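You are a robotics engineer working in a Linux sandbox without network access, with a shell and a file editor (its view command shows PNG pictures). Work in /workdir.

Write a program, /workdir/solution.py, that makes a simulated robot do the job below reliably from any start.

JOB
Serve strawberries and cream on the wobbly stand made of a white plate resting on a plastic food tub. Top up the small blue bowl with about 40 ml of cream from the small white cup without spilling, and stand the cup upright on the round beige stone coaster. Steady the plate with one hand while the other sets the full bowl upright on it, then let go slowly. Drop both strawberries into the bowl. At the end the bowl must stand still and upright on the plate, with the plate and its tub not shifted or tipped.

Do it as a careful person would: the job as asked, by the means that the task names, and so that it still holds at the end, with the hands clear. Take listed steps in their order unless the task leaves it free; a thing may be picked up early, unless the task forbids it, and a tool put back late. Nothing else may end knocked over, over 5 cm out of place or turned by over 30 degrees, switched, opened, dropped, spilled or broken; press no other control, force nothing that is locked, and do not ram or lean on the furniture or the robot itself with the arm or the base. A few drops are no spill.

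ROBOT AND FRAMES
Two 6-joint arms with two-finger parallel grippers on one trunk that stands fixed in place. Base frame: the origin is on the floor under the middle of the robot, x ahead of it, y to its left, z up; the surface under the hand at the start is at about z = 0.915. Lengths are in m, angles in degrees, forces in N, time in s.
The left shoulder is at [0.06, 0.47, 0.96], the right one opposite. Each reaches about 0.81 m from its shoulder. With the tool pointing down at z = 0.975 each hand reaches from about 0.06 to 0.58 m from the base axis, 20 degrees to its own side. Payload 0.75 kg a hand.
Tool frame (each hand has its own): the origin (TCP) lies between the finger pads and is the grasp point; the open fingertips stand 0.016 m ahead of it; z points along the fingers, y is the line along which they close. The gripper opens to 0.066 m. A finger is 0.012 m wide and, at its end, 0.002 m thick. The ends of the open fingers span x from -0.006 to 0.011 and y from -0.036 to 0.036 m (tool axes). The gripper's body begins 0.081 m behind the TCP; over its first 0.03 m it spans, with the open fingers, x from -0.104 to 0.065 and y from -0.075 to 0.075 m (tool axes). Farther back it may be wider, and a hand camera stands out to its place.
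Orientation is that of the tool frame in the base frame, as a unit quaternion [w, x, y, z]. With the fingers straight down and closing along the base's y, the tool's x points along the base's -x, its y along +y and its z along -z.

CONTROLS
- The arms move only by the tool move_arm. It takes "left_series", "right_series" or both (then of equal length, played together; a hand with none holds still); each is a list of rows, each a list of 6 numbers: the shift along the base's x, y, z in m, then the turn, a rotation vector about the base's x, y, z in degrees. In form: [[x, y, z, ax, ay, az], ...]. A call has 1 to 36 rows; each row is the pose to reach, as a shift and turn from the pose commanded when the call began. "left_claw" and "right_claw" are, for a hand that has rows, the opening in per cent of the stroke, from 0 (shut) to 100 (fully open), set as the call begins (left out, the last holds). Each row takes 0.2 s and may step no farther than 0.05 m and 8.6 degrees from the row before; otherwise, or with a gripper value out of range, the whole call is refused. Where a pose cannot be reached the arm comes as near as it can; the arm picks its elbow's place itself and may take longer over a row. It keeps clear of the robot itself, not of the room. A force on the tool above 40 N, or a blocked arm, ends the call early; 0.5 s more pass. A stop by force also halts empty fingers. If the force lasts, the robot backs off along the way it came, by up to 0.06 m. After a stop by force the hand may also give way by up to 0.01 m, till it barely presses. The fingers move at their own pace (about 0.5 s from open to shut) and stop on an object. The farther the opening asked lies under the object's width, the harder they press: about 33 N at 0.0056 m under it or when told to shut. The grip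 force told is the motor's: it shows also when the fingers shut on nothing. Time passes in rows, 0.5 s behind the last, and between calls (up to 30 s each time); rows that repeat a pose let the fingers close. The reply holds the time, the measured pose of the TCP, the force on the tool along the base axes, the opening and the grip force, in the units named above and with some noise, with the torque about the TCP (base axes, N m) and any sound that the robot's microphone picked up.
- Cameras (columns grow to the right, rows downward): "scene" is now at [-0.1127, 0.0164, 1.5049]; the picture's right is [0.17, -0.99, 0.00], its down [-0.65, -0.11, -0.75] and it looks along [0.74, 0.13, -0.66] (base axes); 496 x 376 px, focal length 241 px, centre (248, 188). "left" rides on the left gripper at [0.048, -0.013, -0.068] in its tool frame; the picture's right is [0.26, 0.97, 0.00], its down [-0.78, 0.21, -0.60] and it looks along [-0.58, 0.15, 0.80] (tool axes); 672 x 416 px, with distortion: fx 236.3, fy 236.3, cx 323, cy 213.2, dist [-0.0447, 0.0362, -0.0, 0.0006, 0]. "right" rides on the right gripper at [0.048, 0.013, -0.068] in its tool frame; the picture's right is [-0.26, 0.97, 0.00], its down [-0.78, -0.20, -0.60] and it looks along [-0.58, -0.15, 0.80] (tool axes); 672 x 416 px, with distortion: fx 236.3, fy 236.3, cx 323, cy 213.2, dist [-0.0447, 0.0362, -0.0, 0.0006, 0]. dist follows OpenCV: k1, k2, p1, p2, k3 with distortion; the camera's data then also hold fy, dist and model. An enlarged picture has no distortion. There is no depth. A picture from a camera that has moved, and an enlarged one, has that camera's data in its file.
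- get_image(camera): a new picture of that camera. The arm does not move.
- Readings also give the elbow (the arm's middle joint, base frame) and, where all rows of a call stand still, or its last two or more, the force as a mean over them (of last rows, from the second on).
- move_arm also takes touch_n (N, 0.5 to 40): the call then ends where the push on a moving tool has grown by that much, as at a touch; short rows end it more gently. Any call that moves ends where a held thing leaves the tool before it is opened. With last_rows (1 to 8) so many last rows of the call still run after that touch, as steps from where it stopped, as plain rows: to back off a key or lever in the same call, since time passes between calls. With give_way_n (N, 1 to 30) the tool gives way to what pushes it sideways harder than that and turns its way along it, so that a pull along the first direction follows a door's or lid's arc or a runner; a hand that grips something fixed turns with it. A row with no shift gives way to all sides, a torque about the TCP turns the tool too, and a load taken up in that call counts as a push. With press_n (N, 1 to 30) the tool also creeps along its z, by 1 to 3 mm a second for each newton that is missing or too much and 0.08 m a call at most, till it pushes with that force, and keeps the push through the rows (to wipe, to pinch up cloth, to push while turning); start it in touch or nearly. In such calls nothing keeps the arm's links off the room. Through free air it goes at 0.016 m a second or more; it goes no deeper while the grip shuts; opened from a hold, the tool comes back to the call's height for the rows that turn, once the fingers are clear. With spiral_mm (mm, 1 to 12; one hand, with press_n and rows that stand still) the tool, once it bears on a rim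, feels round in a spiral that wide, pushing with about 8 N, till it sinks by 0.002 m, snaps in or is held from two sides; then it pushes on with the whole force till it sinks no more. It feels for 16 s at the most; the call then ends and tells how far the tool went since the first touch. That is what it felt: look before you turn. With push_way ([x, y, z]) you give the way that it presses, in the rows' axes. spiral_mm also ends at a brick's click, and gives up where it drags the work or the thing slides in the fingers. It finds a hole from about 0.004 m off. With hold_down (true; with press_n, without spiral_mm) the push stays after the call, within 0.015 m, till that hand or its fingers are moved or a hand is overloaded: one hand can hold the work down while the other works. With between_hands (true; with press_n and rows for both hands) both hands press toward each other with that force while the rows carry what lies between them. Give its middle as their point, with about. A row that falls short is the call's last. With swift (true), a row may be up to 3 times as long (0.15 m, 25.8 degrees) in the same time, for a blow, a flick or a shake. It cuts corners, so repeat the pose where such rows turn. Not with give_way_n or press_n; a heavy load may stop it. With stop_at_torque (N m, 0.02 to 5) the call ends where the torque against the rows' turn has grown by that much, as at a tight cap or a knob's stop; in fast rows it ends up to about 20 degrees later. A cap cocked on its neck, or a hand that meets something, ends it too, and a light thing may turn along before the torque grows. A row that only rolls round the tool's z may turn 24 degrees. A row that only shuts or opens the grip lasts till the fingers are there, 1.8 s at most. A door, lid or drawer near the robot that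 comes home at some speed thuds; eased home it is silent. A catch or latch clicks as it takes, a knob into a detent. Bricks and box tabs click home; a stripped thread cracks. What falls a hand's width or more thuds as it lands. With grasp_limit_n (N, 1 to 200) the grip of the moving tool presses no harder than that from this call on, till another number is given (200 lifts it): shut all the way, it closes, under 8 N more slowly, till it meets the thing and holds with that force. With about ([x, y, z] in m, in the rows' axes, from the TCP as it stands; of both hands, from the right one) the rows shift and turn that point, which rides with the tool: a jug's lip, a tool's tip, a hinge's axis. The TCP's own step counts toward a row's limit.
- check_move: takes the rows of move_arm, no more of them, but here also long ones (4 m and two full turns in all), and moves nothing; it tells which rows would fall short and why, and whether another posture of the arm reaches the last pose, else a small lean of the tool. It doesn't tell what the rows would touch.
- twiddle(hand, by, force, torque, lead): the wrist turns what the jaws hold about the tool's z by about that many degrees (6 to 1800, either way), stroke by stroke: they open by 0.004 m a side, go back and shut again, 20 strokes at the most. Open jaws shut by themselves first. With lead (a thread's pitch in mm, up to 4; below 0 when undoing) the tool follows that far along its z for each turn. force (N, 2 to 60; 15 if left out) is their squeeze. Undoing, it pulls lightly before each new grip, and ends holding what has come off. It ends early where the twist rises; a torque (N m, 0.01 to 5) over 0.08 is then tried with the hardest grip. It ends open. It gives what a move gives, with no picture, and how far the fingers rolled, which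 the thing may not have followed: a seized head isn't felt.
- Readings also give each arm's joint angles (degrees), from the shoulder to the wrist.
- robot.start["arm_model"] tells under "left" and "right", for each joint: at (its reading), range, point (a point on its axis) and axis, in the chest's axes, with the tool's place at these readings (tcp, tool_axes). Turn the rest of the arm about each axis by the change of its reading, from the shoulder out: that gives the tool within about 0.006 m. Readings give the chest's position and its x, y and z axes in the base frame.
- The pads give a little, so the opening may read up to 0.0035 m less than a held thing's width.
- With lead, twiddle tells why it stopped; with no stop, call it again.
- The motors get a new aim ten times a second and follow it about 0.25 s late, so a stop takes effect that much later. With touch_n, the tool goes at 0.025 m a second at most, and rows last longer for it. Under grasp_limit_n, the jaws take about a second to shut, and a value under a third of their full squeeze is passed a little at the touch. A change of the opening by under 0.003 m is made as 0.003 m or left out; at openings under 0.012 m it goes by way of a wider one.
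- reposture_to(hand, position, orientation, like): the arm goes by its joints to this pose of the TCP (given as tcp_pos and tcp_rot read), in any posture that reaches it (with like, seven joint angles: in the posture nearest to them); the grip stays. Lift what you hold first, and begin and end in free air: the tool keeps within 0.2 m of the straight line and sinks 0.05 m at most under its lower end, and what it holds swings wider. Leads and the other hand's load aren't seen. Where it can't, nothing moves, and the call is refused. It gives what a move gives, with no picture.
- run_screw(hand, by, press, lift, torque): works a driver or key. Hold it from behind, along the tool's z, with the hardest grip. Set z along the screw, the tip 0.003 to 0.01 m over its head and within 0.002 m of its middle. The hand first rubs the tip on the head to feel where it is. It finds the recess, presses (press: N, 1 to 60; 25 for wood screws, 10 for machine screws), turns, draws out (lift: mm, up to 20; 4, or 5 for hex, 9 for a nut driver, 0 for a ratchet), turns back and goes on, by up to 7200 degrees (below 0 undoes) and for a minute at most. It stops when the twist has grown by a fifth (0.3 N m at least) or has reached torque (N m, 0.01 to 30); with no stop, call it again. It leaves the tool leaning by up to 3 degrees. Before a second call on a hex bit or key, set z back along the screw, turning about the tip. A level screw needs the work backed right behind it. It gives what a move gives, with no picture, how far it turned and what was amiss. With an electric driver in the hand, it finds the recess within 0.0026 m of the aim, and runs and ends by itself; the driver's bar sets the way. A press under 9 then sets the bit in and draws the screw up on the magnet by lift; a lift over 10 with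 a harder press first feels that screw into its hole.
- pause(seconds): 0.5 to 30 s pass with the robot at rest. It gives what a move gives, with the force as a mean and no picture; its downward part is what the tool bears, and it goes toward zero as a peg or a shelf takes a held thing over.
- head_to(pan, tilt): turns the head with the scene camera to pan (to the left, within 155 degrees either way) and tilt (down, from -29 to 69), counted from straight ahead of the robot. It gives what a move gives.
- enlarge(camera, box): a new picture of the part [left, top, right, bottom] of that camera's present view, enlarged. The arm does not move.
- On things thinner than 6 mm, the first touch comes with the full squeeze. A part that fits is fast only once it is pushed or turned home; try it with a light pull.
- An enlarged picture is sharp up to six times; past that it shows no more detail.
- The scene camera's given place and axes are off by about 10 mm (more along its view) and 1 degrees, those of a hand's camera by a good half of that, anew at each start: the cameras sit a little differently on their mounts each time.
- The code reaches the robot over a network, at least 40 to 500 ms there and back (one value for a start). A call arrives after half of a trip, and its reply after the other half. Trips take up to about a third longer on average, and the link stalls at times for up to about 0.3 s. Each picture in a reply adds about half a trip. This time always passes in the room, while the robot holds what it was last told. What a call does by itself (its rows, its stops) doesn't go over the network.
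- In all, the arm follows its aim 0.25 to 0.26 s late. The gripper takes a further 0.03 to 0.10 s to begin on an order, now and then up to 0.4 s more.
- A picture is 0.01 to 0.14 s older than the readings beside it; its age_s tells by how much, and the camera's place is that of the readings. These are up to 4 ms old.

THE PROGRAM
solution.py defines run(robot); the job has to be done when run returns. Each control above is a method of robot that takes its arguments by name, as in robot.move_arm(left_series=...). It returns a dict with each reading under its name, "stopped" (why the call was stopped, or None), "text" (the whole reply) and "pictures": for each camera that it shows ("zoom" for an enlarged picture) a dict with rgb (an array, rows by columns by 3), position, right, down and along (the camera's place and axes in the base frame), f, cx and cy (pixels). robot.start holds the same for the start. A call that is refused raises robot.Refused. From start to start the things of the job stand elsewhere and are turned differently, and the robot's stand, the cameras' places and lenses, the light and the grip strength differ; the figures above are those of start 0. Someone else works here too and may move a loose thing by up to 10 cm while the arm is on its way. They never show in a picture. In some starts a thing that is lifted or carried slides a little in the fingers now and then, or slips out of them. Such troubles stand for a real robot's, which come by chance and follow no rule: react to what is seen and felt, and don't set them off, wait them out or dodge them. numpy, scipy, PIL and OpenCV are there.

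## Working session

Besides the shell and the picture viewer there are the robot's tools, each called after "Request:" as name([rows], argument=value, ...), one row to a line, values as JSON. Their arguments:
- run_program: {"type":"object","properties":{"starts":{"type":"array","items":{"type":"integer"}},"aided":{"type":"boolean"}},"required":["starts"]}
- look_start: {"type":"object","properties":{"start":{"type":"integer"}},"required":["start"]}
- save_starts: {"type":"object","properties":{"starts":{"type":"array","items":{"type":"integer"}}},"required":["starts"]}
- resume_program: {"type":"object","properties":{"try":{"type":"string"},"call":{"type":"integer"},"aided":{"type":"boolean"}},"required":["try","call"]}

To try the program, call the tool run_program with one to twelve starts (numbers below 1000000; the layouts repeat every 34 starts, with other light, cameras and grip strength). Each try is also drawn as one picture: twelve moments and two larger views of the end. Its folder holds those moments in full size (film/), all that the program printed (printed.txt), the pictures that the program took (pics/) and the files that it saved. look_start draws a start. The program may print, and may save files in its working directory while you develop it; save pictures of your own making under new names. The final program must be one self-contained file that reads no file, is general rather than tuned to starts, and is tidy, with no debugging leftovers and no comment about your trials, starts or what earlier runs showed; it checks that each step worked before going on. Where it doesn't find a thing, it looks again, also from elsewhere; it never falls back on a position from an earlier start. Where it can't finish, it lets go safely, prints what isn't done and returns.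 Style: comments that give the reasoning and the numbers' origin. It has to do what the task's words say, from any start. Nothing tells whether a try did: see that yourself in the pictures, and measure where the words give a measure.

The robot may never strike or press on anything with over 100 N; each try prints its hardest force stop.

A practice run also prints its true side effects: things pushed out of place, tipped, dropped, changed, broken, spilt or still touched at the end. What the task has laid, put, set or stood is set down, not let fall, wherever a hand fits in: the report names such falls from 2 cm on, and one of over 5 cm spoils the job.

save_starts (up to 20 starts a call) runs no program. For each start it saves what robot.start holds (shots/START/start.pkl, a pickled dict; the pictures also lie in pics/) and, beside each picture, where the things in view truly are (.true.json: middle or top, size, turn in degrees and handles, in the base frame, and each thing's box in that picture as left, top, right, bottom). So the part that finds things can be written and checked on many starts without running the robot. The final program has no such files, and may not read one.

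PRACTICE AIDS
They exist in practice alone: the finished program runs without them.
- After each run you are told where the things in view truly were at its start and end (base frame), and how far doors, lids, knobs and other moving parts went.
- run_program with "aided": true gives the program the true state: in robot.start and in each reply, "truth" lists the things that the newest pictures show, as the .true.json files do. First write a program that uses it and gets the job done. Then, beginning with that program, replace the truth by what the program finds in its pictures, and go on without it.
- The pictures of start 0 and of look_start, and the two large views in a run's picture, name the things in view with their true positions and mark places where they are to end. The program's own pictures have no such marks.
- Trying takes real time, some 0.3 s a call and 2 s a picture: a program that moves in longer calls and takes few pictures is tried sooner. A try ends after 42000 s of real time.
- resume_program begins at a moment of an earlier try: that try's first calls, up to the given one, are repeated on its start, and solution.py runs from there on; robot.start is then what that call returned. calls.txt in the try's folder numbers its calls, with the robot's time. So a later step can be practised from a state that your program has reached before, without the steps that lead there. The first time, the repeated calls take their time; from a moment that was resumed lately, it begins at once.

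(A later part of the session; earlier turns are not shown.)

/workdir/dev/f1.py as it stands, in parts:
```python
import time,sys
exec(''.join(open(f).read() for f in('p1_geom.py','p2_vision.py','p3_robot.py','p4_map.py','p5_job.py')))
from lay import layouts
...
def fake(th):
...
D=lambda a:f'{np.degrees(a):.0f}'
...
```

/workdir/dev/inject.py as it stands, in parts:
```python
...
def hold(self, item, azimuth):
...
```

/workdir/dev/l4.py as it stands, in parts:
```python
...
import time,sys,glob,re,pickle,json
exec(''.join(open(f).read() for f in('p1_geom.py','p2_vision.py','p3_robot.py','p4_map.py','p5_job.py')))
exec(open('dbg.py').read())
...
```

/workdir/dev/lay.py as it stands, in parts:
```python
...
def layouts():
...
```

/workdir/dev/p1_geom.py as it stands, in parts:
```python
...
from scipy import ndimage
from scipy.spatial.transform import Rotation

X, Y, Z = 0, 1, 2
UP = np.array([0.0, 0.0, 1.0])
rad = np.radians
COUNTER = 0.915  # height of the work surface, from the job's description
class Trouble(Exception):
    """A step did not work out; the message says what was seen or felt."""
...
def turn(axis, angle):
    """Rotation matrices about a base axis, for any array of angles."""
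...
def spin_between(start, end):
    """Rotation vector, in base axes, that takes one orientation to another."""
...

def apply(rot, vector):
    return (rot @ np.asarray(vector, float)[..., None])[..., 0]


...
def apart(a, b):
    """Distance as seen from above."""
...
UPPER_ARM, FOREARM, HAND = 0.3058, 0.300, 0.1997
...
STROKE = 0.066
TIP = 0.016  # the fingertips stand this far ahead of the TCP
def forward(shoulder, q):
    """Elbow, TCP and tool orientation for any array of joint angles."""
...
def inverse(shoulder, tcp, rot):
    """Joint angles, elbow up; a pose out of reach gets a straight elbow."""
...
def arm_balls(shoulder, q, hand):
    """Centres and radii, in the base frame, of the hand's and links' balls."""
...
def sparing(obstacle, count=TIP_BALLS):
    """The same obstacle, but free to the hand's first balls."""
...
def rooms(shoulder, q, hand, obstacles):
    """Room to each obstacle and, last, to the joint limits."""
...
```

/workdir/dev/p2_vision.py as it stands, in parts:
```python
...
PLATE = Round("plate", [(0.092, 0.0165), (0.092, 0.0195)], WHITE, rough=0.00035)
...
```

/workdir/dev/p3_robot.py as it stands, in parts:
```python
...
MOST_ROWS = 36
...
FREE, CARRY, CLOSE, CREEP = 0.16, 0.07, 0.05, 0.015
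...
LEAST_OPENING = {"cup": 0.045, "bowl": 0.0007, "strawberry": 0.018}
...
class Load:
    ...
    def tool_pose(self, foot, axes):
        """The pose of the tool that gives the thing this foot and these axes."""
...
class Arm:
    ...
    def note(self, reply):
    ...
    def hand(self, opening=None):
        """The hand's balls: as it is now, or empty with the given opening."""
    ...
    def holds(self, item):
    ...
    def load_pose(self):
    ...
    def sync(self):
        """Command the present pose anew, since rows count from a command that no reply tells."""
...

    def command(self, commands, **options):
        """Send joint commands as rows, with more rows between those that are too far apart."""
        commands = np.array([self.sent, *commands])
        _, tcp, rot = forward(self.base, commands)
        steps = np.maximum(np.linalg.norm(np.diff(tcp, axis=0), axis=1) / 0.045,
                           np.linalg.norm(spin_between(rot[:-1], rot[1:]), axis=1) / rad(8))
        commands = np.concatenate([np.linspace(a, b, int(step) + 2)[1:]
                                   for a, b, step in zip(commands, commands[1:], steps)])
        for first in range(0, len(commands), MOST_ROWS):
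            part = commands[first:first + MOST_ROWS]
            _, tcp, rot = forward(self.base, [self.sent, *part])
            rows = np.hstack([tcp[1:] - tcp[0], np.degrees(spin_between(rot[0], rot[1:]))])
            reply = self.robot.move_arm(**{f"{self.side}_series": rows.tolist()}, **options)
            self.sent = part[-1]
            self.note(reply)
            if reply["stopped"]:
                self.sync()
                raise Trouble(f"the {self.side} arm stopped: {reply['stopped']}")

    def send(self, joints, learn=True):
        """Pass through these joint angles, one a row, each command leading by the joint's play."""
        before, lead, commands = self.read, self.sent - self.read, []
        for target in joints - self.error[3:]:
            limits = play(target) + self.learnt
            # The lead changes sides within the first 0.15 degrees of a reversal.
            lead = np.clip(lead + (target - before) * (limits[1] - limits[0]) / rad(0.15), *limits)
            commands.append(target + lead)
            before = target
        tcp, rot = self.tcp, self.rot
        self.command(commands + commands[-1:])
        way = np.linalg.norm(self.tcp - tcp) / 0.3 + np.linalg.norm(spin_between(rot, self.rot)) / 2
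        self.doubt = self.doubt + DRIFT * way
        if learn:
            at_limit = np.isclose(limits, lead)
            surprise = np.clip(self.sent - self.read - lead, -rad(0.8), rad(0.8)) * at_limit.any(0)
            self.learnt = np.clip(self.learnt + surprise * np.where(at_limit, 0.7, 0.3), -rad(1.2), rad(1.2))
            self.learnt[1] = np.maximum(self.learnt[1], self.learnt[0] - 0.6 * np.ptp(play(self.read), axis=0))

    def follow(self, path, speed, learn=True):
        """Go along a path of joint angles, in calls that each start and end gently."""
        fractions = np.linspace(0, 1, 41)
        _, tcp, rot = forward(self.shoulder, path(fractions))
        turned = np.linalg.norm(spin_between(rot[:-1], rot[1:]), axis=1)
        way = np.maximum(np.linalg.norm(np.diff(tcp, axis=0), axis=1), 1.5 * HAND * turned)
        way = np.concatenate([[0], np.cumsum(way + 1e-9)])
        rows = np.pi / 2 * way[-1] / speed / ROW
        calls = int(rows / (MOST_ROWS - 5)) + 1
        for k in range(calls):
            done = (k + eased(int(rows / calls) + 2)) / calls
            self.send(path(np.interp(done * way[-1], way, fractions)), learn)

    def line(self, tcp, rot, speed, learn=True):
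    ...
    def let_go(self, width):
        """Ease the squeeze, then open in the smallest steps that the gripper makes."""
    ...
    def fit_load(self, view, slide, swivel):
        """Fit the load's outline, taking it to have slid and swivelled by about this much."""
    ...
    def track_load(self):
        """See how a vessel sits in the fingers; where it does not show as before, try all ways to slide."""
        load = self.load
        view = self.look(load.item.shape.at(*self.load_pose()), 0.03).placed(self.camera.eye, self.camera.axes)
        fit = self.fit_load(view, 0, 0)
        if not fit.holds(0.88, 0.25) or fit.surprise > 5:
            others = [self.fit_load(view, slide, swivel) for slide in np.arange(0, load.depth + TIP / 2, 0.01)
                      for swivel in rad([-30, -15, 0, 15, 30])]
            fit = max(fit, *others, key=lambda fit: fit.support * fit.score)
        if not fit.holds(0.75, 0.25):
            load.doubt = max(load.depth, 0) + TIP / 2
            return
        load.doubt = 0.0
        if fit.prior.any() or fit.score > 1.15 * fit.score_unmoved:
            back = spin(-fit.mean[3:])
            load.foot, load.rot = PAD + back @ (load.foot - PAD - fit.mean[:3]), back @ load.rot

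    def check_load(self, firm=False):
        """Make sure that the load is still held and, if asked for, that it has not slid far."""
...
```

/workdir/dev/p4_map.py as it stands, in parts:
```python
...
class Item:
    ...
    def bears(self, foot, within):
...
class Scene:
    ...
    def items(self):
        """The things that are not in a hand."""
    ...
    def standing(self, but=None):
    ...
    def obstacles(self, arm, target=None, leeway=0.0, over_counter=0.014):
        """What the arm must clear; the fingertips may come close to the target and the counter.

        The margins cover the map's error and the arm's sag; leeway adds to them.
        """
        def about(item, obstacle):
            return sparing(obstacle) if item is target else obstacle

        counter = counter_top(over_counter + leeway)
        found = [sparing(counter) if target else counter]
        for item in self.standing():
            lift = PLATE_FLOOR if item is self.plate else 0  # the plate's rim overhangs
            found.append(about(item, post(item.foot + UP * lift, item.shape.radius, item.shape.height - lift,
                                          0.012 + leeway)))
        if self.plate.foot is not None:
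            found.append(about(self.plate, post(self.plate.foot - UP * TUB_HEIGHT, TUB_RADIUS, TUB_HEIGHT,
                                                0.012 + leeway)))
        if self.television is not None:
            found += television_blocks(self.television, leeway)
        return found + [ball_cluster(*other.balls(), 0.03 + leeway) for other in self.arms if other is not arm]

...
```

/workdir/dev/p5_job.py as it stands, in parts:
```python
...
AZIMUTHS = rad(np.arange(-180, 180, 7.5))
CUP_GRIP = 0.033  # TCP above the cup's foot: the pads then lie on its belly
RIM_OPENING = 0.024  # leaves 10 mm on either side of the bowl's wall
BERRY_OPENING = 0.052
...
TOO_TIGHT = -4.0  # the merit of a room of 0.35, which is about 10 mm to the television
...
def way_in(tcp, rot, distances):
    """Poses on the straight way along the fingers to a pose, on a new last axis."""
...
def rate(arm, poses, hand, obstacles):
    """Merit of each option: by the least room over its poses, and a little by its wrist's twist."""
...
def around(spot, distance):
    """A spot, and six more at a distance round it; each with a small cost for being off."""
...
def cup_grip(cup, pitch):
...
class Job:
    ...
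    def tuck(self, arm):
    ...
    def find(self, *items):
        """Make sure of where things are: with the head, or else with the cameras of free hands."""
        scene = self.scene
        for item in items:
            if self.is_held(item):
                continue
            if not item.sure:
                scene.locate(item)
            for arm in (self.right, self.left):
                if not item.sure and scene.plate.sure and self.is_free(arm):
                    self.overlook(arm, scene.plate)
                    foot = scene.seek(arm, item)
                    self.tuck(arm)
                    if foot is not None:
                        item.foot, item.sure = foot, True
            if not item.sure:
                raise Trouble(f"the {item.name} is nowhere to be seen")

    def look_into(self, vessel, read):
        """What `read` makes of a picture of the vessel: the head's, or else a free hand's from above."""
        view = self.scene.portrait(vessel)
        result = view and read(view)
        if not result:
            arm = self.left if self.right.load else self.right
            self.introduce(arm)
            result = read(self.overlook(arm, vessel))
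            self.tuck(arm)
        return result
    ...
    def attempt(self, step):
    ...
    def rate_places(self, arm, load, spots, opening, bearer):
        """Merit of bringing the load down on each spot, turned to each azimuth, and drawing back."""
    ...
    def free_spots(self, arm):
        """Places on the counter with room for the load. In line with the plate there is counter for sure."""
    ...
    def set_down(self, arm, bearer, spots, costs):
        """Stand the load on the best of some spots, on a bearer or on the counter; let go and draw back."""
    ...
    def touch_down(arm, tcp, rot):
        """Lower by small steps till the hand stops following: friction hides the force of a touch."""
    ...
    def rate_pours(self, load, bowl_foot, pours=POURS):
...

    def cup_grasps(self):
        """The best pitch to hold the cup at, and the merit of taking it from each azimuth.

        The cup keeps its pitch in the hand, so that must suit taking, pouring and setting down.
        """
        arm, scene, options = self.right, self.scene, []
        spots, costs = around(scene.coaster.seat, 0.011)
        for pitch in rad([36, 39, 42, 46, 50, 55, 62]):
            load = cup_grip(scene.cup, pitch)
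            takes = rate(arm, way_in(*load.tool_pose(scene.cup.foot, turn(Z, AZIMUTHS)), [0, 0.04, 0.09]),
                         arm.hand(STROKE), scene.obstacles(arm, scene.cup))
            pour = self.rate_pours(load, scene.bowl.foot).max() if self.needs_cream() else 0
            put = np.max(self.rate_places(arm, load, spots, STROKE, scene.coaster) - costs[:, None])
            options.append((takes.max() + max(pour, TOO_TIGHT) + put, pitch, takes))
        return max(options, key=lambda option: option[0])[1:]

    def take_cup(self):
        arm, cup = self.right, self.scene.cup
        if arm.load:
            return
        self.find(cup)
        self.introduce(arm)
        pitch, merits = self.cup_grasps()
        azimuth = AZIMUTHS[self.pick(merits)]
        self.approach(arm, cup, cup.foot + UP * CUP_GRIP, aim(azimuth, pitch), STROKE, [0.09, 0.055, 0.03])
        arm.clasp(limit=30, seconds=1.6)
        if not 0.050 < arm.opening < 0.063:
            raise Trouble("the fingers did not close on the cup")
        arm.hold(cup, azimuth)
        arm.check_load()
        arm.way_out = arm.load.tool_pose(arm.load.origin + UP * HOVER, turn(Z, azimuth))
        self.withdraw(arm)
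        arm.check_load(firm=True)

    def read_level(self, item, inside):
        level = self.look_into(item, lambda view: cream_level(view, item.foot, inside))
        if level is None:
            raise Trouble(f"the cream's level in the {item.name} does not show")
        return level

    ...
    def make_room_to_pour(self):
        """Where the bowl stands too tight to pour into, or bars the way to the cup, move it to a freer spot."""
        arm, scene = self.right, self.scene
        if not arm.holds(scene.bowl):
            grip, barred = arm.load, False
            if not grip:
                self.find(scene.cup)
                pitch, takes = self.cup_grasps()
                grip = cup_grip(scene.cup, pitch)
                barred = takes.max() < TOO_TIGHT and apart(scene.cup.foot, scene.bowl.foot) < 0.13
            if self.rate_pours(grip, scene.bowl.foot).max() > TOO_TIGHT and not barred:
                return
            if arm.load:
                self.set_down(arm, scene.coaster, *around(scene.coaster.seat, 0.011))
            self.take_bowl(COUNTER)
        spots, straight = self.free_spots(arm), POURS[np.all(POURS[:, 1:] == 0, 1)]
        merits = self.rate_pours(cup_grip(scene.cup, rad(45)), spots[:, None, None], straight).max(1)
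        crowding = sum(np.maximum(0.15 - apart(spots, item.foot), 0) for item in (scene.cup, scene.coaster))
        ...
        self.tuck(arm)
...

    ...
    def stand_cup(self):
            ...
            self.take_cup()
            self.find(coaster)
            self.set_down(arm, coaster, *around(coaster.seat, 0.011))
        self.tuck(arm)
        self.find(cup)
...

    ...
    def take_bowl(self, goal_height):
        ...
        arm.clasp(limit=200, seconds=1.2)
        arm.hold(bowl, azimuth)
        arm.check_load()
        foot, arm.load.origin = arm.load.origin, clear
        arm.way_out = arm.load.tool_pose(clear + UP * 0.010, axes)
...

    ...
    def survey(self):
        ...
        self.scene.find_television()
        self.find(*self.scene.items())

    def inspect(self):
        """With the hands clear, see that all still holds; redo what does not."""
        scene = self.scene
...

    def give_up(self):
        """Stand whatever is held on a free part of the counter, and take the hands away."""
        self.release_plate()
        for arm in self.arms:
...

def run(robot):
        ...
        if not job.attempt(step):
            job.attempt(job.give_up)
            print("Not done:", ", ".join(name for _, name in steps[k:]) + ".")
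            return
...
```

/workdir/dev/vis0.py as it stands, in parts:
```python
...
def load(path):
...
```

```bash
cd /workdir/dev && python3 - <<'EOF'
import re
s=open('p3_robot.py').read()
old=s[s.index('    def command(self'):s.index('    def send(self')]
new='''    def command(self, commands, **options):
        """Send joint commands as rows, with more rows between poses that are too far apart."""
        _, tcp, rot = forward(self.base, [self.sent, *commands])
        steps = np.maximum(*(size / most for size, most in zip(gaps(tcp, rot), (0.045, rad(8)))))
        knots = np.arange(len(tcp))
        at = np.concatenate([np.linspace(k, k + 1, int(step) + 2)[1:] for k, step in enumerate(steps)])
        commands = inverse(self.base, interp1d(knots, tcp, axis=0)(at),
                           Slerp(knots, Rotation.from_matrix(rot))(at).as_matrix())
        for first in range(0, len(commands), MOST_ROWS):
            part = commands[first:first + MOST_ROWS]
            _, tcp, rot = forward(self.base, [self.sent, *part])
            rows = np.hstack([tcp[1:] - tcp[0], np.degrees(spin_between(rot[0], rot[1:]))])
            reply = self.robot.move_arm(**{f"{self.side}_series": rows.tolist()}, **options)
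            self.sent = part[-1]
            self.note(reply)
            shift, angle = gaps(*forward(self.base, [self.sent, self.read])[1:])
            # Sag and play leave the hand up to about 0.02 m and 3 degrees off its command.
            if reply["stopped"] or "out of reach" in reply["text"] or shift > 0.04 or angle > rad(8):
                self.sync()
                raise Trouble(f"the {self.side} arm stopped: {reply['stopped'] or 'it fell short of its aim'}")

'''
s=s.replace(old,new)
old=s[s.index('        fit = self.fit_load(view, 0, 0)'):s.index('        if not fit.holds(0.75, 0.25):')]
new='''        fit = self.fit_load(view, 0, 0)

        def worth(fit):
            # Reflections in the glaze can score a sixth above the true outline, so a far one must do better.
            moved = np.linalg.norm(fit.mean * np.repeat([1, load.item.shape.size], 3))
            return fit.score / np.interp(moved, [0.003, 0.01], [1, 1.2])

        if not fit.holds(0.88, 0.25) or fit.surprise > 5:
            fit = max(fit, *(self.fit_load(view, slide, swivel) for slide in np.arange(0, load.depth + TIP / 2, 0.01)
                             for swivel in rad([-30, -15, 0, 15, 30])), key=worth)
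'''
s=s.replace(old,new)
open('p3_robot.py','w').write(s)
s=open('p1_geom.py').read()
s=s.replace("from scipy.spatial.transform import Rotation\n","from scipy.interpolate import interp1d\nfrom scipy.spatial.transform import Rotation, Slerp\n")
s=s.replace('''def apply(rot, vector):''','''def gaps(tcps, rots):
    """The distances and the angles between successive poses."""
    return np.linalg.norm(np.diff(tcps, axis=0), axis=1), np.linalg.norm(spin_between(rots[:-1], rots[1:]), axis=1)


def apply(rot, vector):''')
open('p1_geom.py','w').write(s)
s=open('p3_robot.py').read()
s=s.replace('''        steps = np.maximum(*(size / most for size, most in zip(gaps(tcp, rot), (0.045, rad(8)))))
        knots = np.arange(len(tcp))
''','''        shifts, angles = gaps(tcp, rot)
        knots, steps = np.arange(len(tcp)), np.maximum(shifts / 0.045, angles / rad(8))
''')
s=s.replace('''        _, tcp, rot = forward(self.shoulder, path(fractions))
        turned = np.linalg.norm(spin_between(rot[:-1], rot[1:]), axis=1)
        way = np.maximum(np.linalg.norm(np.diff(tcp, axis=0), axis=1), 1.5 * HAND * turned)
        way = np.concatenate([[0], np.cumsum(way + 1e-9)])
''','''        shifts, angles = gaps(*forward(self.shoulder, path(fractions))[1:])
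        way = np.concatenate([[0], np.cumsum(np.maximum(shifts, 1.5 * HAND * angles) + 1e-9)])
''')
open('p3_robot.py','w').write(s)
EOF
grep -n "gaps" p*.py; sed -n 30,50p f1.py; timeout 500 python3 f1.py | cut -c1-190; grep -n "TROUBLE\|located\|tv \|error\|pick" ../runs/020_start33/log.txt | head -24 | cut -c1-200
```

```text
p1_geom.py:53:def gaps(tcps, rots):
p3_robot.py:170:        shifts, angles = gaps(tcp, rot)
p3_robot.py:182:            shift, angle = gaps(*forward(self.base, [self.sent, self.read])[1:])
p3_robot.py:210:        shifts, angles = gaps(*forward(self.shoulder, path(fractions))[1:])
p5_job.py:611:            gaps = apart(spots, self.scene.plate.foot) - PLATE.radius
p5_job.py:612:            self.set_down(helper, None, spots, 5 * apart(spots, server.shoulder) + 30 * np.maximum(0.09 - gaps, 0))
    az,ld=j.choose_bowl_grasp(); tcp,rot=ld.tool_pose(sc.bowl.foot,turn(Z,az)); h=R.hand(RIM_OPENING)
    o+=f' | bowl {D(az)} {azp(rot)} s{np.sign(ld.foot[1]):.0f} '+worst(R,way_in(tcp,rot,[0,.04,.08]),h,sc.obstacles(R,sc.bowl))
    spot=sc.plate.seat; a=AZIMUTHS[j.rate_places(R,ld,spot[None],RIM_OPENING,sc.plate).argmax()]; o+=f' put {D(a)} '+worst(R,way_in(*ld.tool_pose(spot,turn(Z,a)),[0,.03,.06]),h,sc.obstacles(R,sc.plate))
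    sc.bowl.foot=spot
    L.read=TUCKED['left']
    if s in (0,2,4,6,8,10):
      o+='\n     '
      for A in (L,R):
        for b in sc.berries: o+=f' {A.side[0]} b {j.berry_grasps(A,b)[0].max():.1f}'
        m,tcps,rots=j.drops(A); c=np.unravel_index(m.argmax(),m.shape); tcp,rot=tcps[c],rots[c[2:]]
        o+=f' drop {m.max():.1f} {azp(rot)} {(tcp+rot@PAD-sc.bowl.top)*1000} {np.degrees(inverse(A.shoulder,tcp+UP*HOVER,rot)).round()} |'
    print(o,f'{time.time()-t:.1f}s')
0 ['37', '53', '63', '68', '74', '82']
0.001 ['39', '55', '65', '70', '76', '84']
0.002 ['41', '57', '67', '72', '78', '84']
0.003 ['43', '59', '69', '74', '81', '84']
 0 [-0.7 -3.0] cup -22/39 tv:1.0 e79 pour 7,-10,16 tv:0.6 e49 put 22,0 tv:1.3 e85 | plate -120/13 joints:1.8 e58 | bowl 7 -5/59 s-1 tv:1.5 e94 put 75 joints:2.2 e65
      l b -0.0 l b -0.0 drop -0.1 -53/50 [0. 0. 2.] [-53.  18.  67.   0.  55.  -0.] | r b -100.0 r b -100.0 drop -0.1 53/50 [0. 0. 2.] [54. 22. 62. -1. 57.  2.] | 3.0s
 2 [-0.6 -0.1] cup -60/42 tv:0.9 e62 pour 7,0,0 tv:1.3 e58 put 7,1 plate:1.1 e85 | plate -112/13 counter:2.1 e69 | bowl 45 32/59 s-1 bowl:1.5 e112 put 60 arm:2.1 e74
      l b -0.0 l b -0.0 drop -0.1 -53/50 [0. 0. 2.] [-56.  28.  51.   3.  61.  -4.] | r b -100.0 r b -100.0 drop -0.1 53/50 [0. 0. 2.] [50. 13. 75.  2. 53. -3.] | 3.0s
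 3 [-0.2 -0.6] cup -53/42 cup:1.2 e50 pour -7,0,0 tv:1.0 e47 put -7,6 plate:0.9 e69 | plate -120/13 joints:1.8 e58 | bowl 53 40/59 s-1 bowl:1.5 e104 put 75 joints:2.2 e65 1.9s
 4 [-0.6 -0.8] cup -53/42 tv:1.0 e58 pour 38,-20,8 joints:1.0 e47 put 22,0 plate:1.5 e70 | plate -68/13 counter:2.1 e93 | bowl 38 25/59 s-1 bowl:1.5 e106 put 75 arm:1.6 e67
      l b -0.0 l b -0.0 drop -0.7 -45/25 [-6.  10.4 10.9] [-53.  35.  51.  15.  30. -17.] | r b -100.0 r b -100.0 drop -0.1 37/50 [0. 0. 2.] [41. 20. 63. -3. 56.  4.] | 2.0s
 5 [-0.7 -7.2] cup -38/42 tv:0.9 e46 pour 53,-30,16 joints:0.4 e37 put 0,1 plate:0.9 e61 | plate -68/13 counter:2.1 e93 | bowl 30 17/59 s-1 bowl:1.5 e94 put 75 arm:1.6 e67 0.8s
 6 [-0.2 -0.1] cup -45/55 cup:1.2 e76 pour -30,0,0 joints:1.6 e69 put 15,0 plate:1.8 e66 | plate -75/13 counter:1.9 e67 | bowl 7 20/59 s1 bowl:1.5 e117 put 22 arm:2.9 e81
      l b -0.0 l b -0.0 drop -100.1 -180/50 [0. 0. 2.] [-49.  60.  11. -39. 130. 111.] | r b -0.1 r b -100.0 drop -0.1 30/65 [0. 0. 2.] [32. 18. 61. -1. 76.  2.] | 2.9s
 7 [-0.1 -0.1] cup -38/46 cup:1.2 e64 pour 38,-10,0 tv:1.3 e67 put 22,0 plate:1.6 e66 | plate -68/13 counter:2.1 e93 | bowl 38 25/59 s-1 bowl:1.5 e117 put 75 arm:1.6 e67 2.5s
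 8 [-0.4 -0.1] cup -68/46 tv:1.0 e60 pour -7,0,0 tv:1.4 e64 put 0,1 plate:1.3 e87 | plate -112/13 joints:1.8 e58 | bowl 45 25/69 s-1 bowl:2.0 e104 put 60 arm:2.1 e69
      l b -0.0 l b -0.0 drop -0.2 -60/35 [0.  0.  4.4] [-57.  28.  59.  -4.  39.   4.] | r b -0.2 r b -100.0 drop -0.1 45/65 [0. 0. 2.] [48. 15. 66. -1. 74.  3.] | 3.0s
 9 [-0.2 -0.0] cup -60/42 cup:1.2 e53 pour 30,0,0 joints:1.4 e72 put 22,0 plate:1.5 e70 | plate -68/13 counter:2.1 e93 | bowl 38 25/59 s-1 bowl:1.5 e119 put 75 arm:1.6 e67 3.0s
10 [-0.2 -0.1] cup -38/42 tv:1.2 e55 pour 22,0,0 joints:1.5 e61 put 22,0 plate:1.5 e78 | plate -105/13 counter:2.1 e66 | bowl 30 43/59 s1 bowl:1.5 e113 put 38 joints:2.2 e64
      l b -0.0 l b -0.0 drop -0.2 -53/35 [0.  0.  4.4] [-52.  25.  63.  -1.  37.   1.] | r b -100.0 r b -100.0 drop -0.1 45/50 [0. 0. 2.] [48. 20. 64. -2. 56.  3.] | 2.7s
11 [-0.1 -0.1] cup -45/46 cup:1.2 e56 pour -7,0,0 joints:1.5 e60 put 22,0 plate:1.6 e66 | plate -68/13 counter:2.1 e93 | bowl 15 28/59 s1 bowl:1.5 e113 put 30 joints:2.2 e63 2.3s
12 [-0.2 -0.3] cup -45/42 cup:1.2 e57 pour 0,10,-8 plate:1.3 e54 put 22,0 bowl:1.1 e83 | plate -120/13 joints:1.8 e58 | bowl 60 47/59 s-1 bowl:1.5 e104 put 75 joints:2.2 e65 1.6s
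13 [-0.2 -0.1] cup -53/46 cup:1.2 e58 pour 38,-10,0 tv:1.5 e75 put 22,0 cup:1.6 e66 | plate -68/13 counter:2.1 e93 | bowl 38 25/59 s-1 bowl:1.5 e121 put 75 arm:1.6 e67 2.9s
14 [-0.2 -1.4] cup -38/42 cup:1.2 e77 pour 0,-20,8 tv:0.9 e64 put 22,0 joints:1.2 e91 | plate -112/13 counter:2.1 e69 | bowl 7 -12/69 s-1 tv:1.6 e95 put 75 joints:2.0 e61 3.2s
15 [-0.2 -0.0] cup -38/42 cup:1.2 e57 pour 45,0,0 joints:1.5 e82 put 22,0 tv:1.3 e83 | plate -120/13 joints:1.8 e58 | bowl 60 47/59 s-1 bowl:1.5 e124 put 75 joints:2.2 e65 3.0s
16 [-0.2 -0.1] cup -38/50 cup:1.2 e56 pour 98,0,0 tv:1.4 e64 put 15,0 plate:1.4 e73 | plate -120/13 joints:1.8 e58 | bowl 45 58/59 s1 bowl:1.5 e114 put 38 joints:2.2 e64 2.6s
17 [-0.5 -1.6] cup -53/50 joints:0.9 e45 pour 68,-30,16 bowl:0.9 e49 put 30,0 bowl:1.3 e60 | plate -68/13 counter:2.1 e93 | bowl 38 25/59 s-1 bowl:1.5 e99 put 75 arm:1.6 e67 1.1s
18 [-0.2 -0.2] cup -45/46 cup:1.2 e86 pour 7,-10,0 tv:1.2 e73 put 22,0 joints:1.5 e95 | plate -112/13 joints:1.8 e58 | bowl 38 18/69 s-1 bowl:2.0 e110 put 60 arm:2.1 e69 3.3s
19 [-0.2 -0.1] cup -45/39 cup:1.2 e61 pour 30,0,0 joints:1.4 e54 put 22,0 tv:1.3 e85 | plate -120/13 joints:1.8 e58 | bowl 60 47/59 s-1 bowl:1.5 e109 put 75 joints:2.2 e65 2.2s
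22 [-0.2 -0.1] cup -53/46 cup:1.2 e58 pour -7,0,0 joints:1.5 e58 put 22,0 plate:1.6 e66 | plate -68/13 counter:2.1 e93 | bowl 15 28/59 s1 bowl:1.5 e112 put 30 joints:2.2 e63 2.4s
23 [-0.2 -0.8] cup -53/46 cup:1.2 e81 pour -7,-10,8 tv:0.9 e66 put 22,0 joints:1.5 e95 | plate -112/13 joints:1.8 e58 | bowl 38 1/77 s-1 tv:1.6 e96 put 68 joints:1.5 e54 3.1s
25 [-0.8 -0.0] cup -60/39 tv:0.8 e76 pour 60,0,0 joints:1.5 e83 put 7,6 plate:1.0 e98 | plate -112/13 joints:1.8 e58 | bowl 38 50/59 s1 bowl:1.5 e123 put 38 arm:2.6 e84 3.0s
26 [-0.1 -0.2] cup -30/42 cup:1.2 e58 pour 15,0,8 tv:1.3 e61 put 22,0 plate:1.5 e78 | plate -105/13 counter:2.1 e66 | bowl 45 32/59 s-1 bowl:1.5 e114 put 60 arm:2.0 e65 2.6s
28 [-0.1 -0.0] cup -30/46 cup:1.2 e58 pour 38,0,0 joints:1.5 e70 put 22,0 plate:1.6 e66 | plate -68/13 counter:2.1 e93 | bowl 38 25/59 s-1 bowl:1.5 e119 put 75 arm:1.6 e67 3.0s
29 [-0.5 -0.3] cup -53/42 tv:1.0 e61 pour -7,0,0 joints:1.2 e49 put 0,1 plate:0.9 e70 | plate -120/13 joints:1.8 e58 | bowl 53 40/59 s-1 bowl:1.5 e105 put 75 joints:2.2 e65 1.9s
30 [-2.9 -1.2] cup -68/36 tv:0.5 e54 pour 0,-10,16 tv:0.8 e56 put 15,6 plate:1.4 e86 | plate -120/13 joints:1.8 e58 | bowl 15 2/59 s-1 tv:1.5 e99 put 75 joints:2.2 e65 2.5s
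31 [-0.2 -0.1] cup -30/46 cup:1.2 e69 pour 38,-10,0 tv:1.3 e72 put 15,0 plate:1.1 e77 | plate -120/13 joints:1.8 e58 | bowl 53 40/59 s-1 bowl:1.5 e120 put 75 joints:2.2 e65 3.2s
32 [-0.3 -0.1] cup -53/39 tv:1.1 e63 pour 0,0,0 plate:1.3 e54 put 22,0 tv:1.3 e85 | plate -120/13 joints:1.8 e58 | bowl 60 47/59 s-1 bowl:1.5 e106 put 75 joints:2.2 e65 2.0s
33 [-3.5 -0.1] cup -53/39 tv:0.4 e72 pour 15,0,0 plate:1.5 e55 put 22,1 bowl:0.7 e91 | plate -112/13 counter:2.1 e69 | bowl 53 40/59 s-1 plate:1.5 e109 put 60 arm:2.1 e74 2.2s
34 [-0.7 -3.0] cup -22/39 tv:1.0 e79 pour 7,-10,16 tv:0.6 e49 put 22,0 tv:1.3 e85 | plate -120/13 joints:1.8 e58 | bowl 7 -5/59 s-1 tv:1.5 e94 put 75 joints:2.2 e65 2.4s
35 [-0.5 -0.1] cup -53/39 tv:0.9 e56 pour 68,0,0 joints:2.0 e72 put 22,0 tv:1.3 e85 | plate -120/13 joints:1.8 e58 | bowl 38 50/59 s1 bowl:1.5 e118 put 38 joints:2.2 e64 3.4s
4:[  13.7 c10]     located plate True [415.6 -37.6 978. ] vs truth [5.6 2.4]
6:[  13.7 c12]     located coaster True [ 577.9 -167.6  915. ] vs truth [7.9 2.4]
8:[  13.7 c14]     located bowl True [ 420.1 -178.   915. ] vs truth [7.1 2. ]
10:[  13.7 c16]     located cup True [ 615.5 -370.6  915. ] vs truth [7.5 2.4]
12:[  13.7 c18]     located strawberry True [378.4 325.4 915. ] vs truth [8.4 5.4]
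14:[  13.7 c20]     located strawberry True [409.1 204.3 915. ] vs truth [9.1 4.3]
16:[  13.7 c22]     tv [  -3.6 -305.8] head [0.3 4.8 4. ] [ 0.8 -0.4  0.4]
30:[  13.7 c24]     pick merit 0.74
37:[  31.4 c30]     r error [ 8.2 -3.8  1.4] [-0.2 -0.2 -0.1  1.   0.7  1.1] tcp [ 299.8 -144.3 1153.6] [58. 80.]
38:[  31.4 c30] TROUBLE in pick there is no room for the hand
44:[  41.4 c32]     located plate True [415.5 -37.6 978. ] vs truth [5.5 2.4]
46:[  41.4 c33]     located coaster True [ 578.3 -167.8  915. ] vs truth [8.3 2.2]
48:[  41.4 c34]     located bowl True [ 420.  -177.9  915. ] vs truth [7.  2.1]
50:[  41.4 c35]     located cup True [ 615.2 -370.4  915. ] vs truth [7.2 2.6]
52:[  41.4 c36]     located strawberry True [378.3 325.4 915. ] vs truth [8.3 5.4]
54:[  41.4 c37]     located strawberry True [409.1 204.4 915. ] vs truth [9.1 4.4]
59:[  41.4 c37]     pick merit -7.04
65:[  61.6 c43]     r error [10.4 -2.4  1.3] [-0.  -0.  -0.1  1.3  0.4 -0.2] tcp [ 573.2 -309.3 1000.5] [-52.  39.]
68:[  66.7 c45]     r error [10.5 -2.7  1. ] [ 0.  -0.  -0.   1.2  0.3 -0.2] tcp [ 588.7 -335.8  983.1] [-52.  39.]
71:[  70.0 c47]     r error [ 8.9 -4.4  1.4] [-0.1  0.1 -0.2  1.4 -0.4  0. ] tcp [ 600.4 -353.8  966.2] [-52.  39.]
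75:[  73.5 c50]     r error [ 8.9 -4.5  1.7] [-0.2  0.1 -0.2  1.6 -0.4  0.3] tcp [ 599.1 -352.4  966.4] [-53.  39.]
105:[  92.9 c59]       truth toothpick cup [ 606. -372.  997.] tilt 1
108:[  92.9 c60] TROUBLE in check_load the cup has slid in the fingers
114:[  94.1 c62]     pick merit -1.98
```

```bash
cd /workdir/dev && cat > t32.py <<'EOF'
exec(open('ld.py').read())
for s,dy in((33,0),(33,.004),(30,0),(30,.004)):
    j=fake(layouts()[s]); R=j.right; sc=j.scene; j.to_keep=13e-6; j.first_level=j.level=.027; sc.television[Y]+=dy; sc.television[X]-=dy
    print(s,dy,(sc.cup.foot-sc.television)*1000,(sc.bowl.foot-sc.television)*1000,sc.television)
    spots,costs=around(sc.coaster.seat,.011)
    for p in (27,30,33,36,39,42,46,50,55):
        ld=cup_grip(sc.cup,rad(p)); az=rad(np.arange(-100,0,2.5)); poses=way_in(*ld.tool_pose(sc.cup.foot,turn(Z,az)),[0,.04,.09])
        obs=sc.obstacles(R,sc.cup); m=rate(R,poses,R.hand(STROKE),obs); k=m.argmax()
        q=inverse(R.shoulder,poses[0][k],poses[1][k]); r=rooms(R.shoulder,q,R.hand(STROKE),obs)
        c,rr=arm_balls(R.shoulder,q,R.hand(STROKE)); tv=obs[-6](c,rr)
        print(' ',p,D(az[k]),round(m[k],1),'coarse',round(m[::3][np.isin(np.degrees(az[::3]).round(1),np.degrees(AZIMUTHS).round(1))].max() if 0 else rate(R,way_in(*ld.tool_pose(sc.cup.foot,turn(Z,AZIMUTHS)),[0,.04,.09]),R.hand(STROKE),obs).max(),1),'rooms',np.sort(r.min(0))[:3].round(2).tolist(),np.argsort(r.min(0))[:3],'tv by dist',tv.min(1).round(2).tolist(),'ball',tv.argmin(1),'q',np.degrees(q[0]).round(),
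          'pour',round(j.rate_pours(ld,sc.bowl.foot).max(),1),'put',round(np.max(j.rate_places(R,ld,spots,STROKE,sc.coaster)-costs[:,None]),1))
EOF
python3 t32.py | cut -c1-220
```

```text
33 0 [198. -24.   0.] [  3. 169.   0.] [ 0.4 -0.3  0.9]
  27 -63 -4.2 coarse -4.2 rooms [0.36, 0.93, 1.19] [0 8 4] tv by dist [0.93, 1.72, 2.58] ball [33 32 31] q [ 29.  43.  66. -64.  82. 108.] pour -0.2 put -36.0
  30 -63 -1.9 coarse -2.0 rooms [0.67, 0.8, 1.19] [0 8 4] tv by dist [0.8, 1.61, 2.51] ball [33 32 31] q [ 28.  42.  66. -61.  82. 106.] pour -0.1 put -29.2
  33 -65 -1.5 coarse -1.7 rooms [0.69, 0.98, 1.2] [8 0 4] tv by dist [0.69, 1.4, 2.23] ball [32 32 31] q [ 28.  43.  62. -57.  84. 104.] pour -0.1 put -21.8
  36 -65 -2.1 coarse -2.3 rooms [0.56, 1.21, 1.3] [8 4 0] tv by dist [0.56, 1.27, 2.12] ball [33 32 32] q [ 27.  43.  62. -55.  83. 103.] pour -0.1 put -8.9
  39 -65 -3.4 coarse -3.5 rooms [0.4, 1.22, 1.33] [ 8  4 14] tv by dist [0.4, 1.12, 1.93] ball [33 33 32] q [ 26.  42.  61. -52.  83. 101.] pour -0.1 put -2.2
  42 -53 -5.2 coarse -5.2 rooms [0.25, 1.24, 1.87] [ 8  4 10] tv by dist [0.25, 0.87, 1.78] ball [34 34 34] q [ 25.  35.  73. -51.  69.  95.] pour -0.1 put -0.7
  46 -53 -8.3 coarse -8.3 rooms [0.03, 1.25, 1.73] [ 8  4 10] tv by dist [0.03, 0.59, 1.42] ball [34 34 34] q [ 24.  35.  71. -46.  69.  92.] pour -0.1 put -0.4
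  50 -53 -12.6 coarse -12.6 rooms [-0.19, 1.21, 1.56] [ 8  4 10] tv by dist [-0.19, 0.3, 1.05] ball [34 34 34] q [ 23.  35.  69. -41.  70.  88.] pour -0.2 put -0.1
  55 -53 -19.4 coarse -19.4 rooms [-0.48, 1.19, 1.33] [ 8  4 10] tv by dist [-0.48, -0.05, 0.56] ball [34 34 34] q [ 21.  35.  67. -36.  71.  84.] pour -0.5 put -0.0
33 0.004 [202. -28.   0.] [  7. 165.   0.] [ 0.4 -0.3  0.9]
  27 -63 -4.6 coarse -4.8 rooms [0.36, 0.75, 1.19] [0 8 4] tv by dist [0.75, 1.52, 2.39] ball [32 32 31] q [ 29.  43.  66. -64.  82. 108.] pour -0.2 put -40.7
  30 -63 -2.7 coarse -3.0 rooms [0.62, 0.67, 1.19] [8 0 4] tv by dist [0.62, 1.41, 2.32] ball [33 32 31] q [ 28.  42.  66. -61.  82. 106.] pour -0.1 put -34.3
  33 -65 -2.9 coarse -3.2 rooms [0.49, 0.98, 1.2] [8 0 4] tv by dist [0.49, 1.2, 2.04] ball [32 32 31] q [ 28.  43.  62. -57.  84. 104.] pour -0.1 put -21.8
  36 -65 -3.5 coarse -4.3 rooms [0.39, 1.21, 1.3] [8 4 0] tv by dist [0.39, 1.07, 1.92] ball [32 32 32] q [ 27.  43.  62. -55.  83. 103.] pour -0.1 put -8.9
  39 -65 -5.2 coarse -5.9 rooms [0.24, 1.22, 1.33] [ 8  4 14] tv by dist [0.24, 0.93, 1.73] ball [33 32 32] q [ 26.  42.  61. -52.  83. 101.] pour -0.1 put -2.2
  42 -65 -7.7 coarse -8.0 rooms [0.08, 1.24, 1.24] [ 8  4 14] tv by dist [0.08, 0.75, 1.53] ball [33 33 32] q [ 26.  42.  60. -49.  82.  99.] pour -0.1 put -0.8
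  46 -68 -11.0 coarse -11.0 rooms [-0.07, 0.76, 1.19] [ 8 14 10] tv by dist [-0.07, 0.46, 1.15] ball [33 32 32] q [ 24.  43.  56. -44.  85.  98.] pour -0.1 put -0.4
  50 -53 -16.0 coarse -16.0 rooms [-0.34, 1.21, 1.37] [ 8  4 10] tv by dist [-0.34, 0.15, 0.86] ball [33 34 34] q [ 23.  35.  69. -41.  70.  88.] pour -0.3 put -0.1
  55 -53 -23.5 coarse -23.5 rooms [-0.63, 1.13, 1.19] [ 8 10  4] tv by dist [-0.63, -0.2, 0.38] ball [34 34 34] q [ 21.  35.  67. -36.  71.  84.] pour -0.7 put -0.0
30 0 [149. -33.   0.] [16. 77.  0.] [ 0.4 -0.3  0.9]
  27 -68 -14.8 coarse -14.8 rooms [-0.05, 0.36, 0.72] [ 3  0 11] tv by dist [0.85, 1.45, 2.01] ball [33 14  6] q [ 35.  42.  68. -60.  91. 114.] pour -0.7 put -3.5
  30 -68 -5.0 coarse -5.0 rooms [0.47, 0.67, 0.76] [3 0 8] tv by dist [0.76, 1.4, 1.96] ball [33 14  6] q [ 35.  41.  68. -58.  90. 113.] pour -0.8 put -1.0
  33 -68 -2.3 coarse -2.3 rooms [0.66, 0.9, 0.98] [8 3 0] tv by dist [0.66, 1.36, 1.91] ball [33 14  6] q [ 34.  40.  68. -55.  89. 111.] pour -0.9 put -0.6
  36 -68 -2.9 coarse -2.9 rooms [0.49, 1.0, 1.21] [ 8 11  4] tv by dist [0.49, 1.25, 1.86] ball [34 33  6] q [ 33.  39.  68. -53.  88. 110.] pour -1.2 put -0.4
  39 -70 -4.5 coarse -4.6 rooms [0.34, 0.99, 1.18] [ 8 11 14] tv by dist [0.34, 0.99, 1.87] ball [33 33 33] q [ 32.  40.  65. -49.  90. 109.] pour -1.5 put -0.1
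  42 -70 -6.5 coarse -7.1 rooms [0.18, 1.0, 1.16] [ 8 11 14] tv by dist [0.18, 0.83, 1.64] ball [34 33 33] q [ 32.  39.  65. -47.  89. 108.] pour -2.4 put -0.1
  46 -72 -10.4 coarse -11.0 rooms [-0.03, 0.79, 1.0] [ 8 14 11] tv by dist [-0.03, 0.49, 1.25] ball [33 33 33] q [ 31.  40.  62. -43.  90. 108.] pour -7.7 put -0.1
  50 -72 -15.9 coarse -16.3 rooms [-0.3, 0.78, 1.02] [ 8 14 11] tv by dist [-0.3, 0.26, 0.91] ball [34 33 33] q [ 29.  39.  62. -39.  89. 106.] pour -12.9 put -0.0
  55 -63 -25.4 coarse -25.7 rooms [-0.69, 1.16, 1.19] [ 8 11  4] tv by dist [-0.69, -0.14, 0.58] ball [34 34 34] q [ 28.  33.  70. -36.  80.  98.] pour -17.5 put -0.0
30 0.004 [153. -37.   0.] [20. 73.  0.] [ 0.4 -0.3  0.9]
  27 -65 -15.2 coarse -15.5 rooms [-0.05, 0.36, 0.72] [ 3  0 11] tv by dist [0.75, 1.28, 1.82] ball [34 14  6] q [ 35.  40.  71. -61.  89. 114.] pour -0.8 put -3.5
  30 -65 -5.9 coarse -6.1 rooms [0.47, 0.61, 0.67] [3 8 0] tv by dist [0.61, 1.25, 1.79] ball [34 14  6] q [ 35.  40.  71. -59.  88. 113.] pour -0.9 put -1.0
  33 -68 -3.7 coarse -3.7 rooms [0.46, 0.9, 0.98] [8 3 0] tv by dist [0.46, 1.2, 1.93] ball [33 33  6] q [ 34.  40.  68. -55.  89. 111.] pour -1.1 put -0.6
  36 -68 -4.4 coarse -4.4 rooms [0.33, 1.17, 1.21] [ 8 11  4] tv by dist [0.33, 1.05, 1.9] ball [34 33  6] q [ 33.  39.  68. -53.  88. 110.] pour -1.7 put -0.4
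  39 -68 -6.6 coarse -6.6 rooms [0.15, 1.22, 1.23] [ 8  4 11] tv by dist [0.15, 0.9, 1.75] ball [34 33 33] q [ 33.  39.  68. -50.  87. 109.] pour -2.4 put -0.2
  42 -70 -8.6 coarse -9.7 rooms [0.04, 1.16, 1.22] [ 8 14 11] tv by dist [0.04, 0.63, 1.44] ball [34 33 33] q [ 32.  39.  65. -47.  89. 108.] pour -3.3 put -0.2
  46 -70 -13.7 coarse -15.0 rooms [-0.23, 1.13, 1.14] [ 8 14 10] tv by dist [-0.23, 0.41, 1.13] ball [34 33 33] q [ 31.  38.  64. -43.  88. 107.] pour -9.4 put -0.2
  50 -72 -19.4 coarse -20.3 rooms [-0.44, 0.78, 0.92] [ 8 14 10] tv by dist [-0.44, 0.07, 0.71] ball [34 33 33] q [ 29.  39.  62. -39.  89. 106.] pour -15.6 put -0.0
  55 -63 -30.2 coarse -30.2 rooms [-0.84, 1.08, 1.19] [ 8 10  4] tv by dist [-0.84, -0.35, 0.38] ball [34 34 34] q [ 28.  33.  70. -36.  80.  98.] pour -22.5 put -0.0
```

```bash
cd /workdir/dev && python3 - <<'EOF'
def sub(path,pairs):
    s=open(path).read()
    for a,b in pairs:
        assert s.count(a)==1,(path,a,s.count(a))
        s=s.replace(a,b)
    open(path,'w').write(s)
sub('p4_map.py',[
('''        """What the arm must clear; the fingertips may come close to the target and the counter.
''','''        """What the arm must clear; the fingertips may come close to the target and to what it stands on.
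'''),
('''            return sparing(obstacle) if item is target else obstacle
''','''            under_target = target and item.floor and item.bears(target.foot, item.shape.radius)
            return sparing(obstacle) if item is target or under_target else obstacle
'''),
])
sub('p5_job.py',[
('''        The cup keeps its pitch in the hand, so that must suit taking, pouring and setting down.
''','''        The cup keeps its pitch in the hand, so that must suit taking, pouring and setting down;
        where one of the last two is too tight, it costs an extra step instead.
'''),
('''        spots, costs = around(scene.coaster.seat, 0.011)
        for pitch in rad([36, 39,''','''        for pitch in rad([33, 36, 39,'''),
('''            put = np.max(self.rate_places(arm, load, spots, STROKE, scene.coaster) - costs[:, None])
            options.append((takes.max() + max(pour, TOO_TIGHT) + put, pitch, takes))
''','''            options.append((takes.max() + max(pour, TOO_TIGHT) + max(self.rate_coaster(load), TOO_TIGHT), pitch, takes))
'''),
('''    def cup_grasps(self):''','''    def rate_coaster(self, load):
        spots, costs = around(self.scene.coaster.seat, OFF_MIDDLE)
        return np.max(self.rate_places(self.right, load, spots, STROKE, self.scene.coaster) - costs[:, None])

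    def cup_grasps(self):'''),
('''        arm.hold(cup, azimuth)
        arm.check_load()
''','''        arm.hold(cup, azimuth)
'''),
('''    def read_level(self, item, inside):''','''    def put_cup_on_coaster(self):
        """Where the cup had to be taken at a pitch that does not suit the coaster, change the grip on the way."""
        arm, coaster = self.right, self.scene.coaster
        self.find(coaster)
        if self.rate_coaster(arm.load) < TOO_TIGHT:
            spots = self.free_spots(arm)
            self.set_down(arm, None, spots, 5 * apart(spots, arm.load_pose()[0]))
            self.tuck(arm)
            self.take_cup()
        self.set_down(arm, coaster, *around(coaster.seat, OFF_MIDDLE))

    def read_level(self, item, inside):'''),
('''                self.set_down(arm, scene.coaster, *around(scene.coaster.seat, 0.011))
''','''                self.put_cup_on_coaster()
'''),
('''            self.find(coaster)
            self.set_down(arm, coaster, *around(coaster.seat, 0.011))
''','''            self.put_cup_on_coaster()
'''),
('''RIM_OPENING = 0.024''','''OFF_MIDDLE = 0.011  # the cup may go this far from the coaster's middle, which leaves 16 mm to its edge
RIM_OPENING = 0.024'''),
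('''        arm.hold(bowl, azimuth)
        arm.check_load()
''','''        if not LEAST_OPENING[bowl.name] < arm.opening < 0.009:
            raise Trouble("the fingers did not close on the bowl's wall")
        arm.hold(bowl, azimuth)
'''),
('''            gaps = apart(spots, self.scene.plate.foot) - PLATE.radius
            self.set_down(helper, None, spots, 5 * apart(spots, server.shoulder) + 30 * np.maximum(0.09 - gaps, 0))
''','''            # With 0.09 m of free counter round it, the other hand can take it and won't mistake it.
            crowding = sum(np.maximum(0.09 + item.shape.radius - apart(spots, item.foot), 0)
                           for item in self.scene.standing() if item is not self.scene.bowl)
            self.set_down(helper, None, spots, 5 * apart(spots, server.shoulder) + 30 * crowding)
'''),
('''        self.find(*self.scene.items())

''','''        self.find(*self.scene.items())
        self.scene.berries.sort(key=lambda berry: apart(berry.foot, self.scene.plate.foot))

'''),
('''    def give_up(self):
        """Stand whatever is held on a free part of the counter, and take the hands away."""
''','''    def clear_away(self):
        """Stand whatever is held on a free part of the counter, and take the hands away."""
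'''),
('''            self.tuck(arm)


def run(robot):''','''            self.tuck(arm)

    def give_up(self):
        """Clear away. Failing that, lower a load straight down till it bears on something, and let go there."""
        self.attempt(self.clear_away)
        for arm in self.arms:
            if arm.load:
                with contextlib.suppress(Trouble, self.robot.Refused):
                    arm.load.doubt = max(arm.load_pose()[0][Z] - COUNTER, 0)
                    self.touch_down(arm, arm.tcp - UP * arm.load.doubt, arm.rot)
                    arm.let_go(arm.approach_opening)
                    arm.line(arm.tcp - 0.07 * arm.rot[:, Z], arm.rot, CREEP)


def run(robot):'''),
('''            job.attempt(job.give_up)
''','''            job.give_up()
'''),
])
EOF
grep -n "bowl\|cup" ../runs/019_start22/log.txt | grep -n "load 0\|grip" | head; grep -h "grip r 0.0000" ../runs/01[789]_start*/log.txt ../runs/020*/log.txt | awk '{for(i=1;i<=NF;i++) if($i=="->") print $(i+1)}' | sort -n | uniq -c | tr '\n' ';'
```

```text
      3 0.0023;      6 0.0024;      2 0.0025;      2 0.0027;      1 0.0031;      2 0.0032;      1 0.0035;      1 0.0036;      1 0.0039;      3 0.004;      1 0.0041;      1 0.0042;      2 0.0043;      3 0.0044;      1 0.0046;      1 0.0048;      1 0.0049;      1 0.0052;      5 0.0053;      2 0.0054;      2 0.0055;      5 0.0056;      1 0.0266;      1 0.0281;      2 0.0291;      1 0.0528;      1 0.0534;      1 0.054;      1 0.0548;      2 0.0549;      2 0.055;      1 0.0551;      2 0.0553;      3 0.0554;      1 0.0555;      1 0.0557;      1 0.0558;      1 0.0559;      1 0.0561;      2 0.0563;      1 0.0564;      2 0.0565;      3 0.0566;      1 0.0567;      2 0.0568;      3 0.0569;      2 0.057;      1 0.0571;      2 0.0572;      1 0.0575;      1 0.0576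;      2 0.058;      1 0.0583;      3 0.0585;      1 0.0589;      1 0.059;
```

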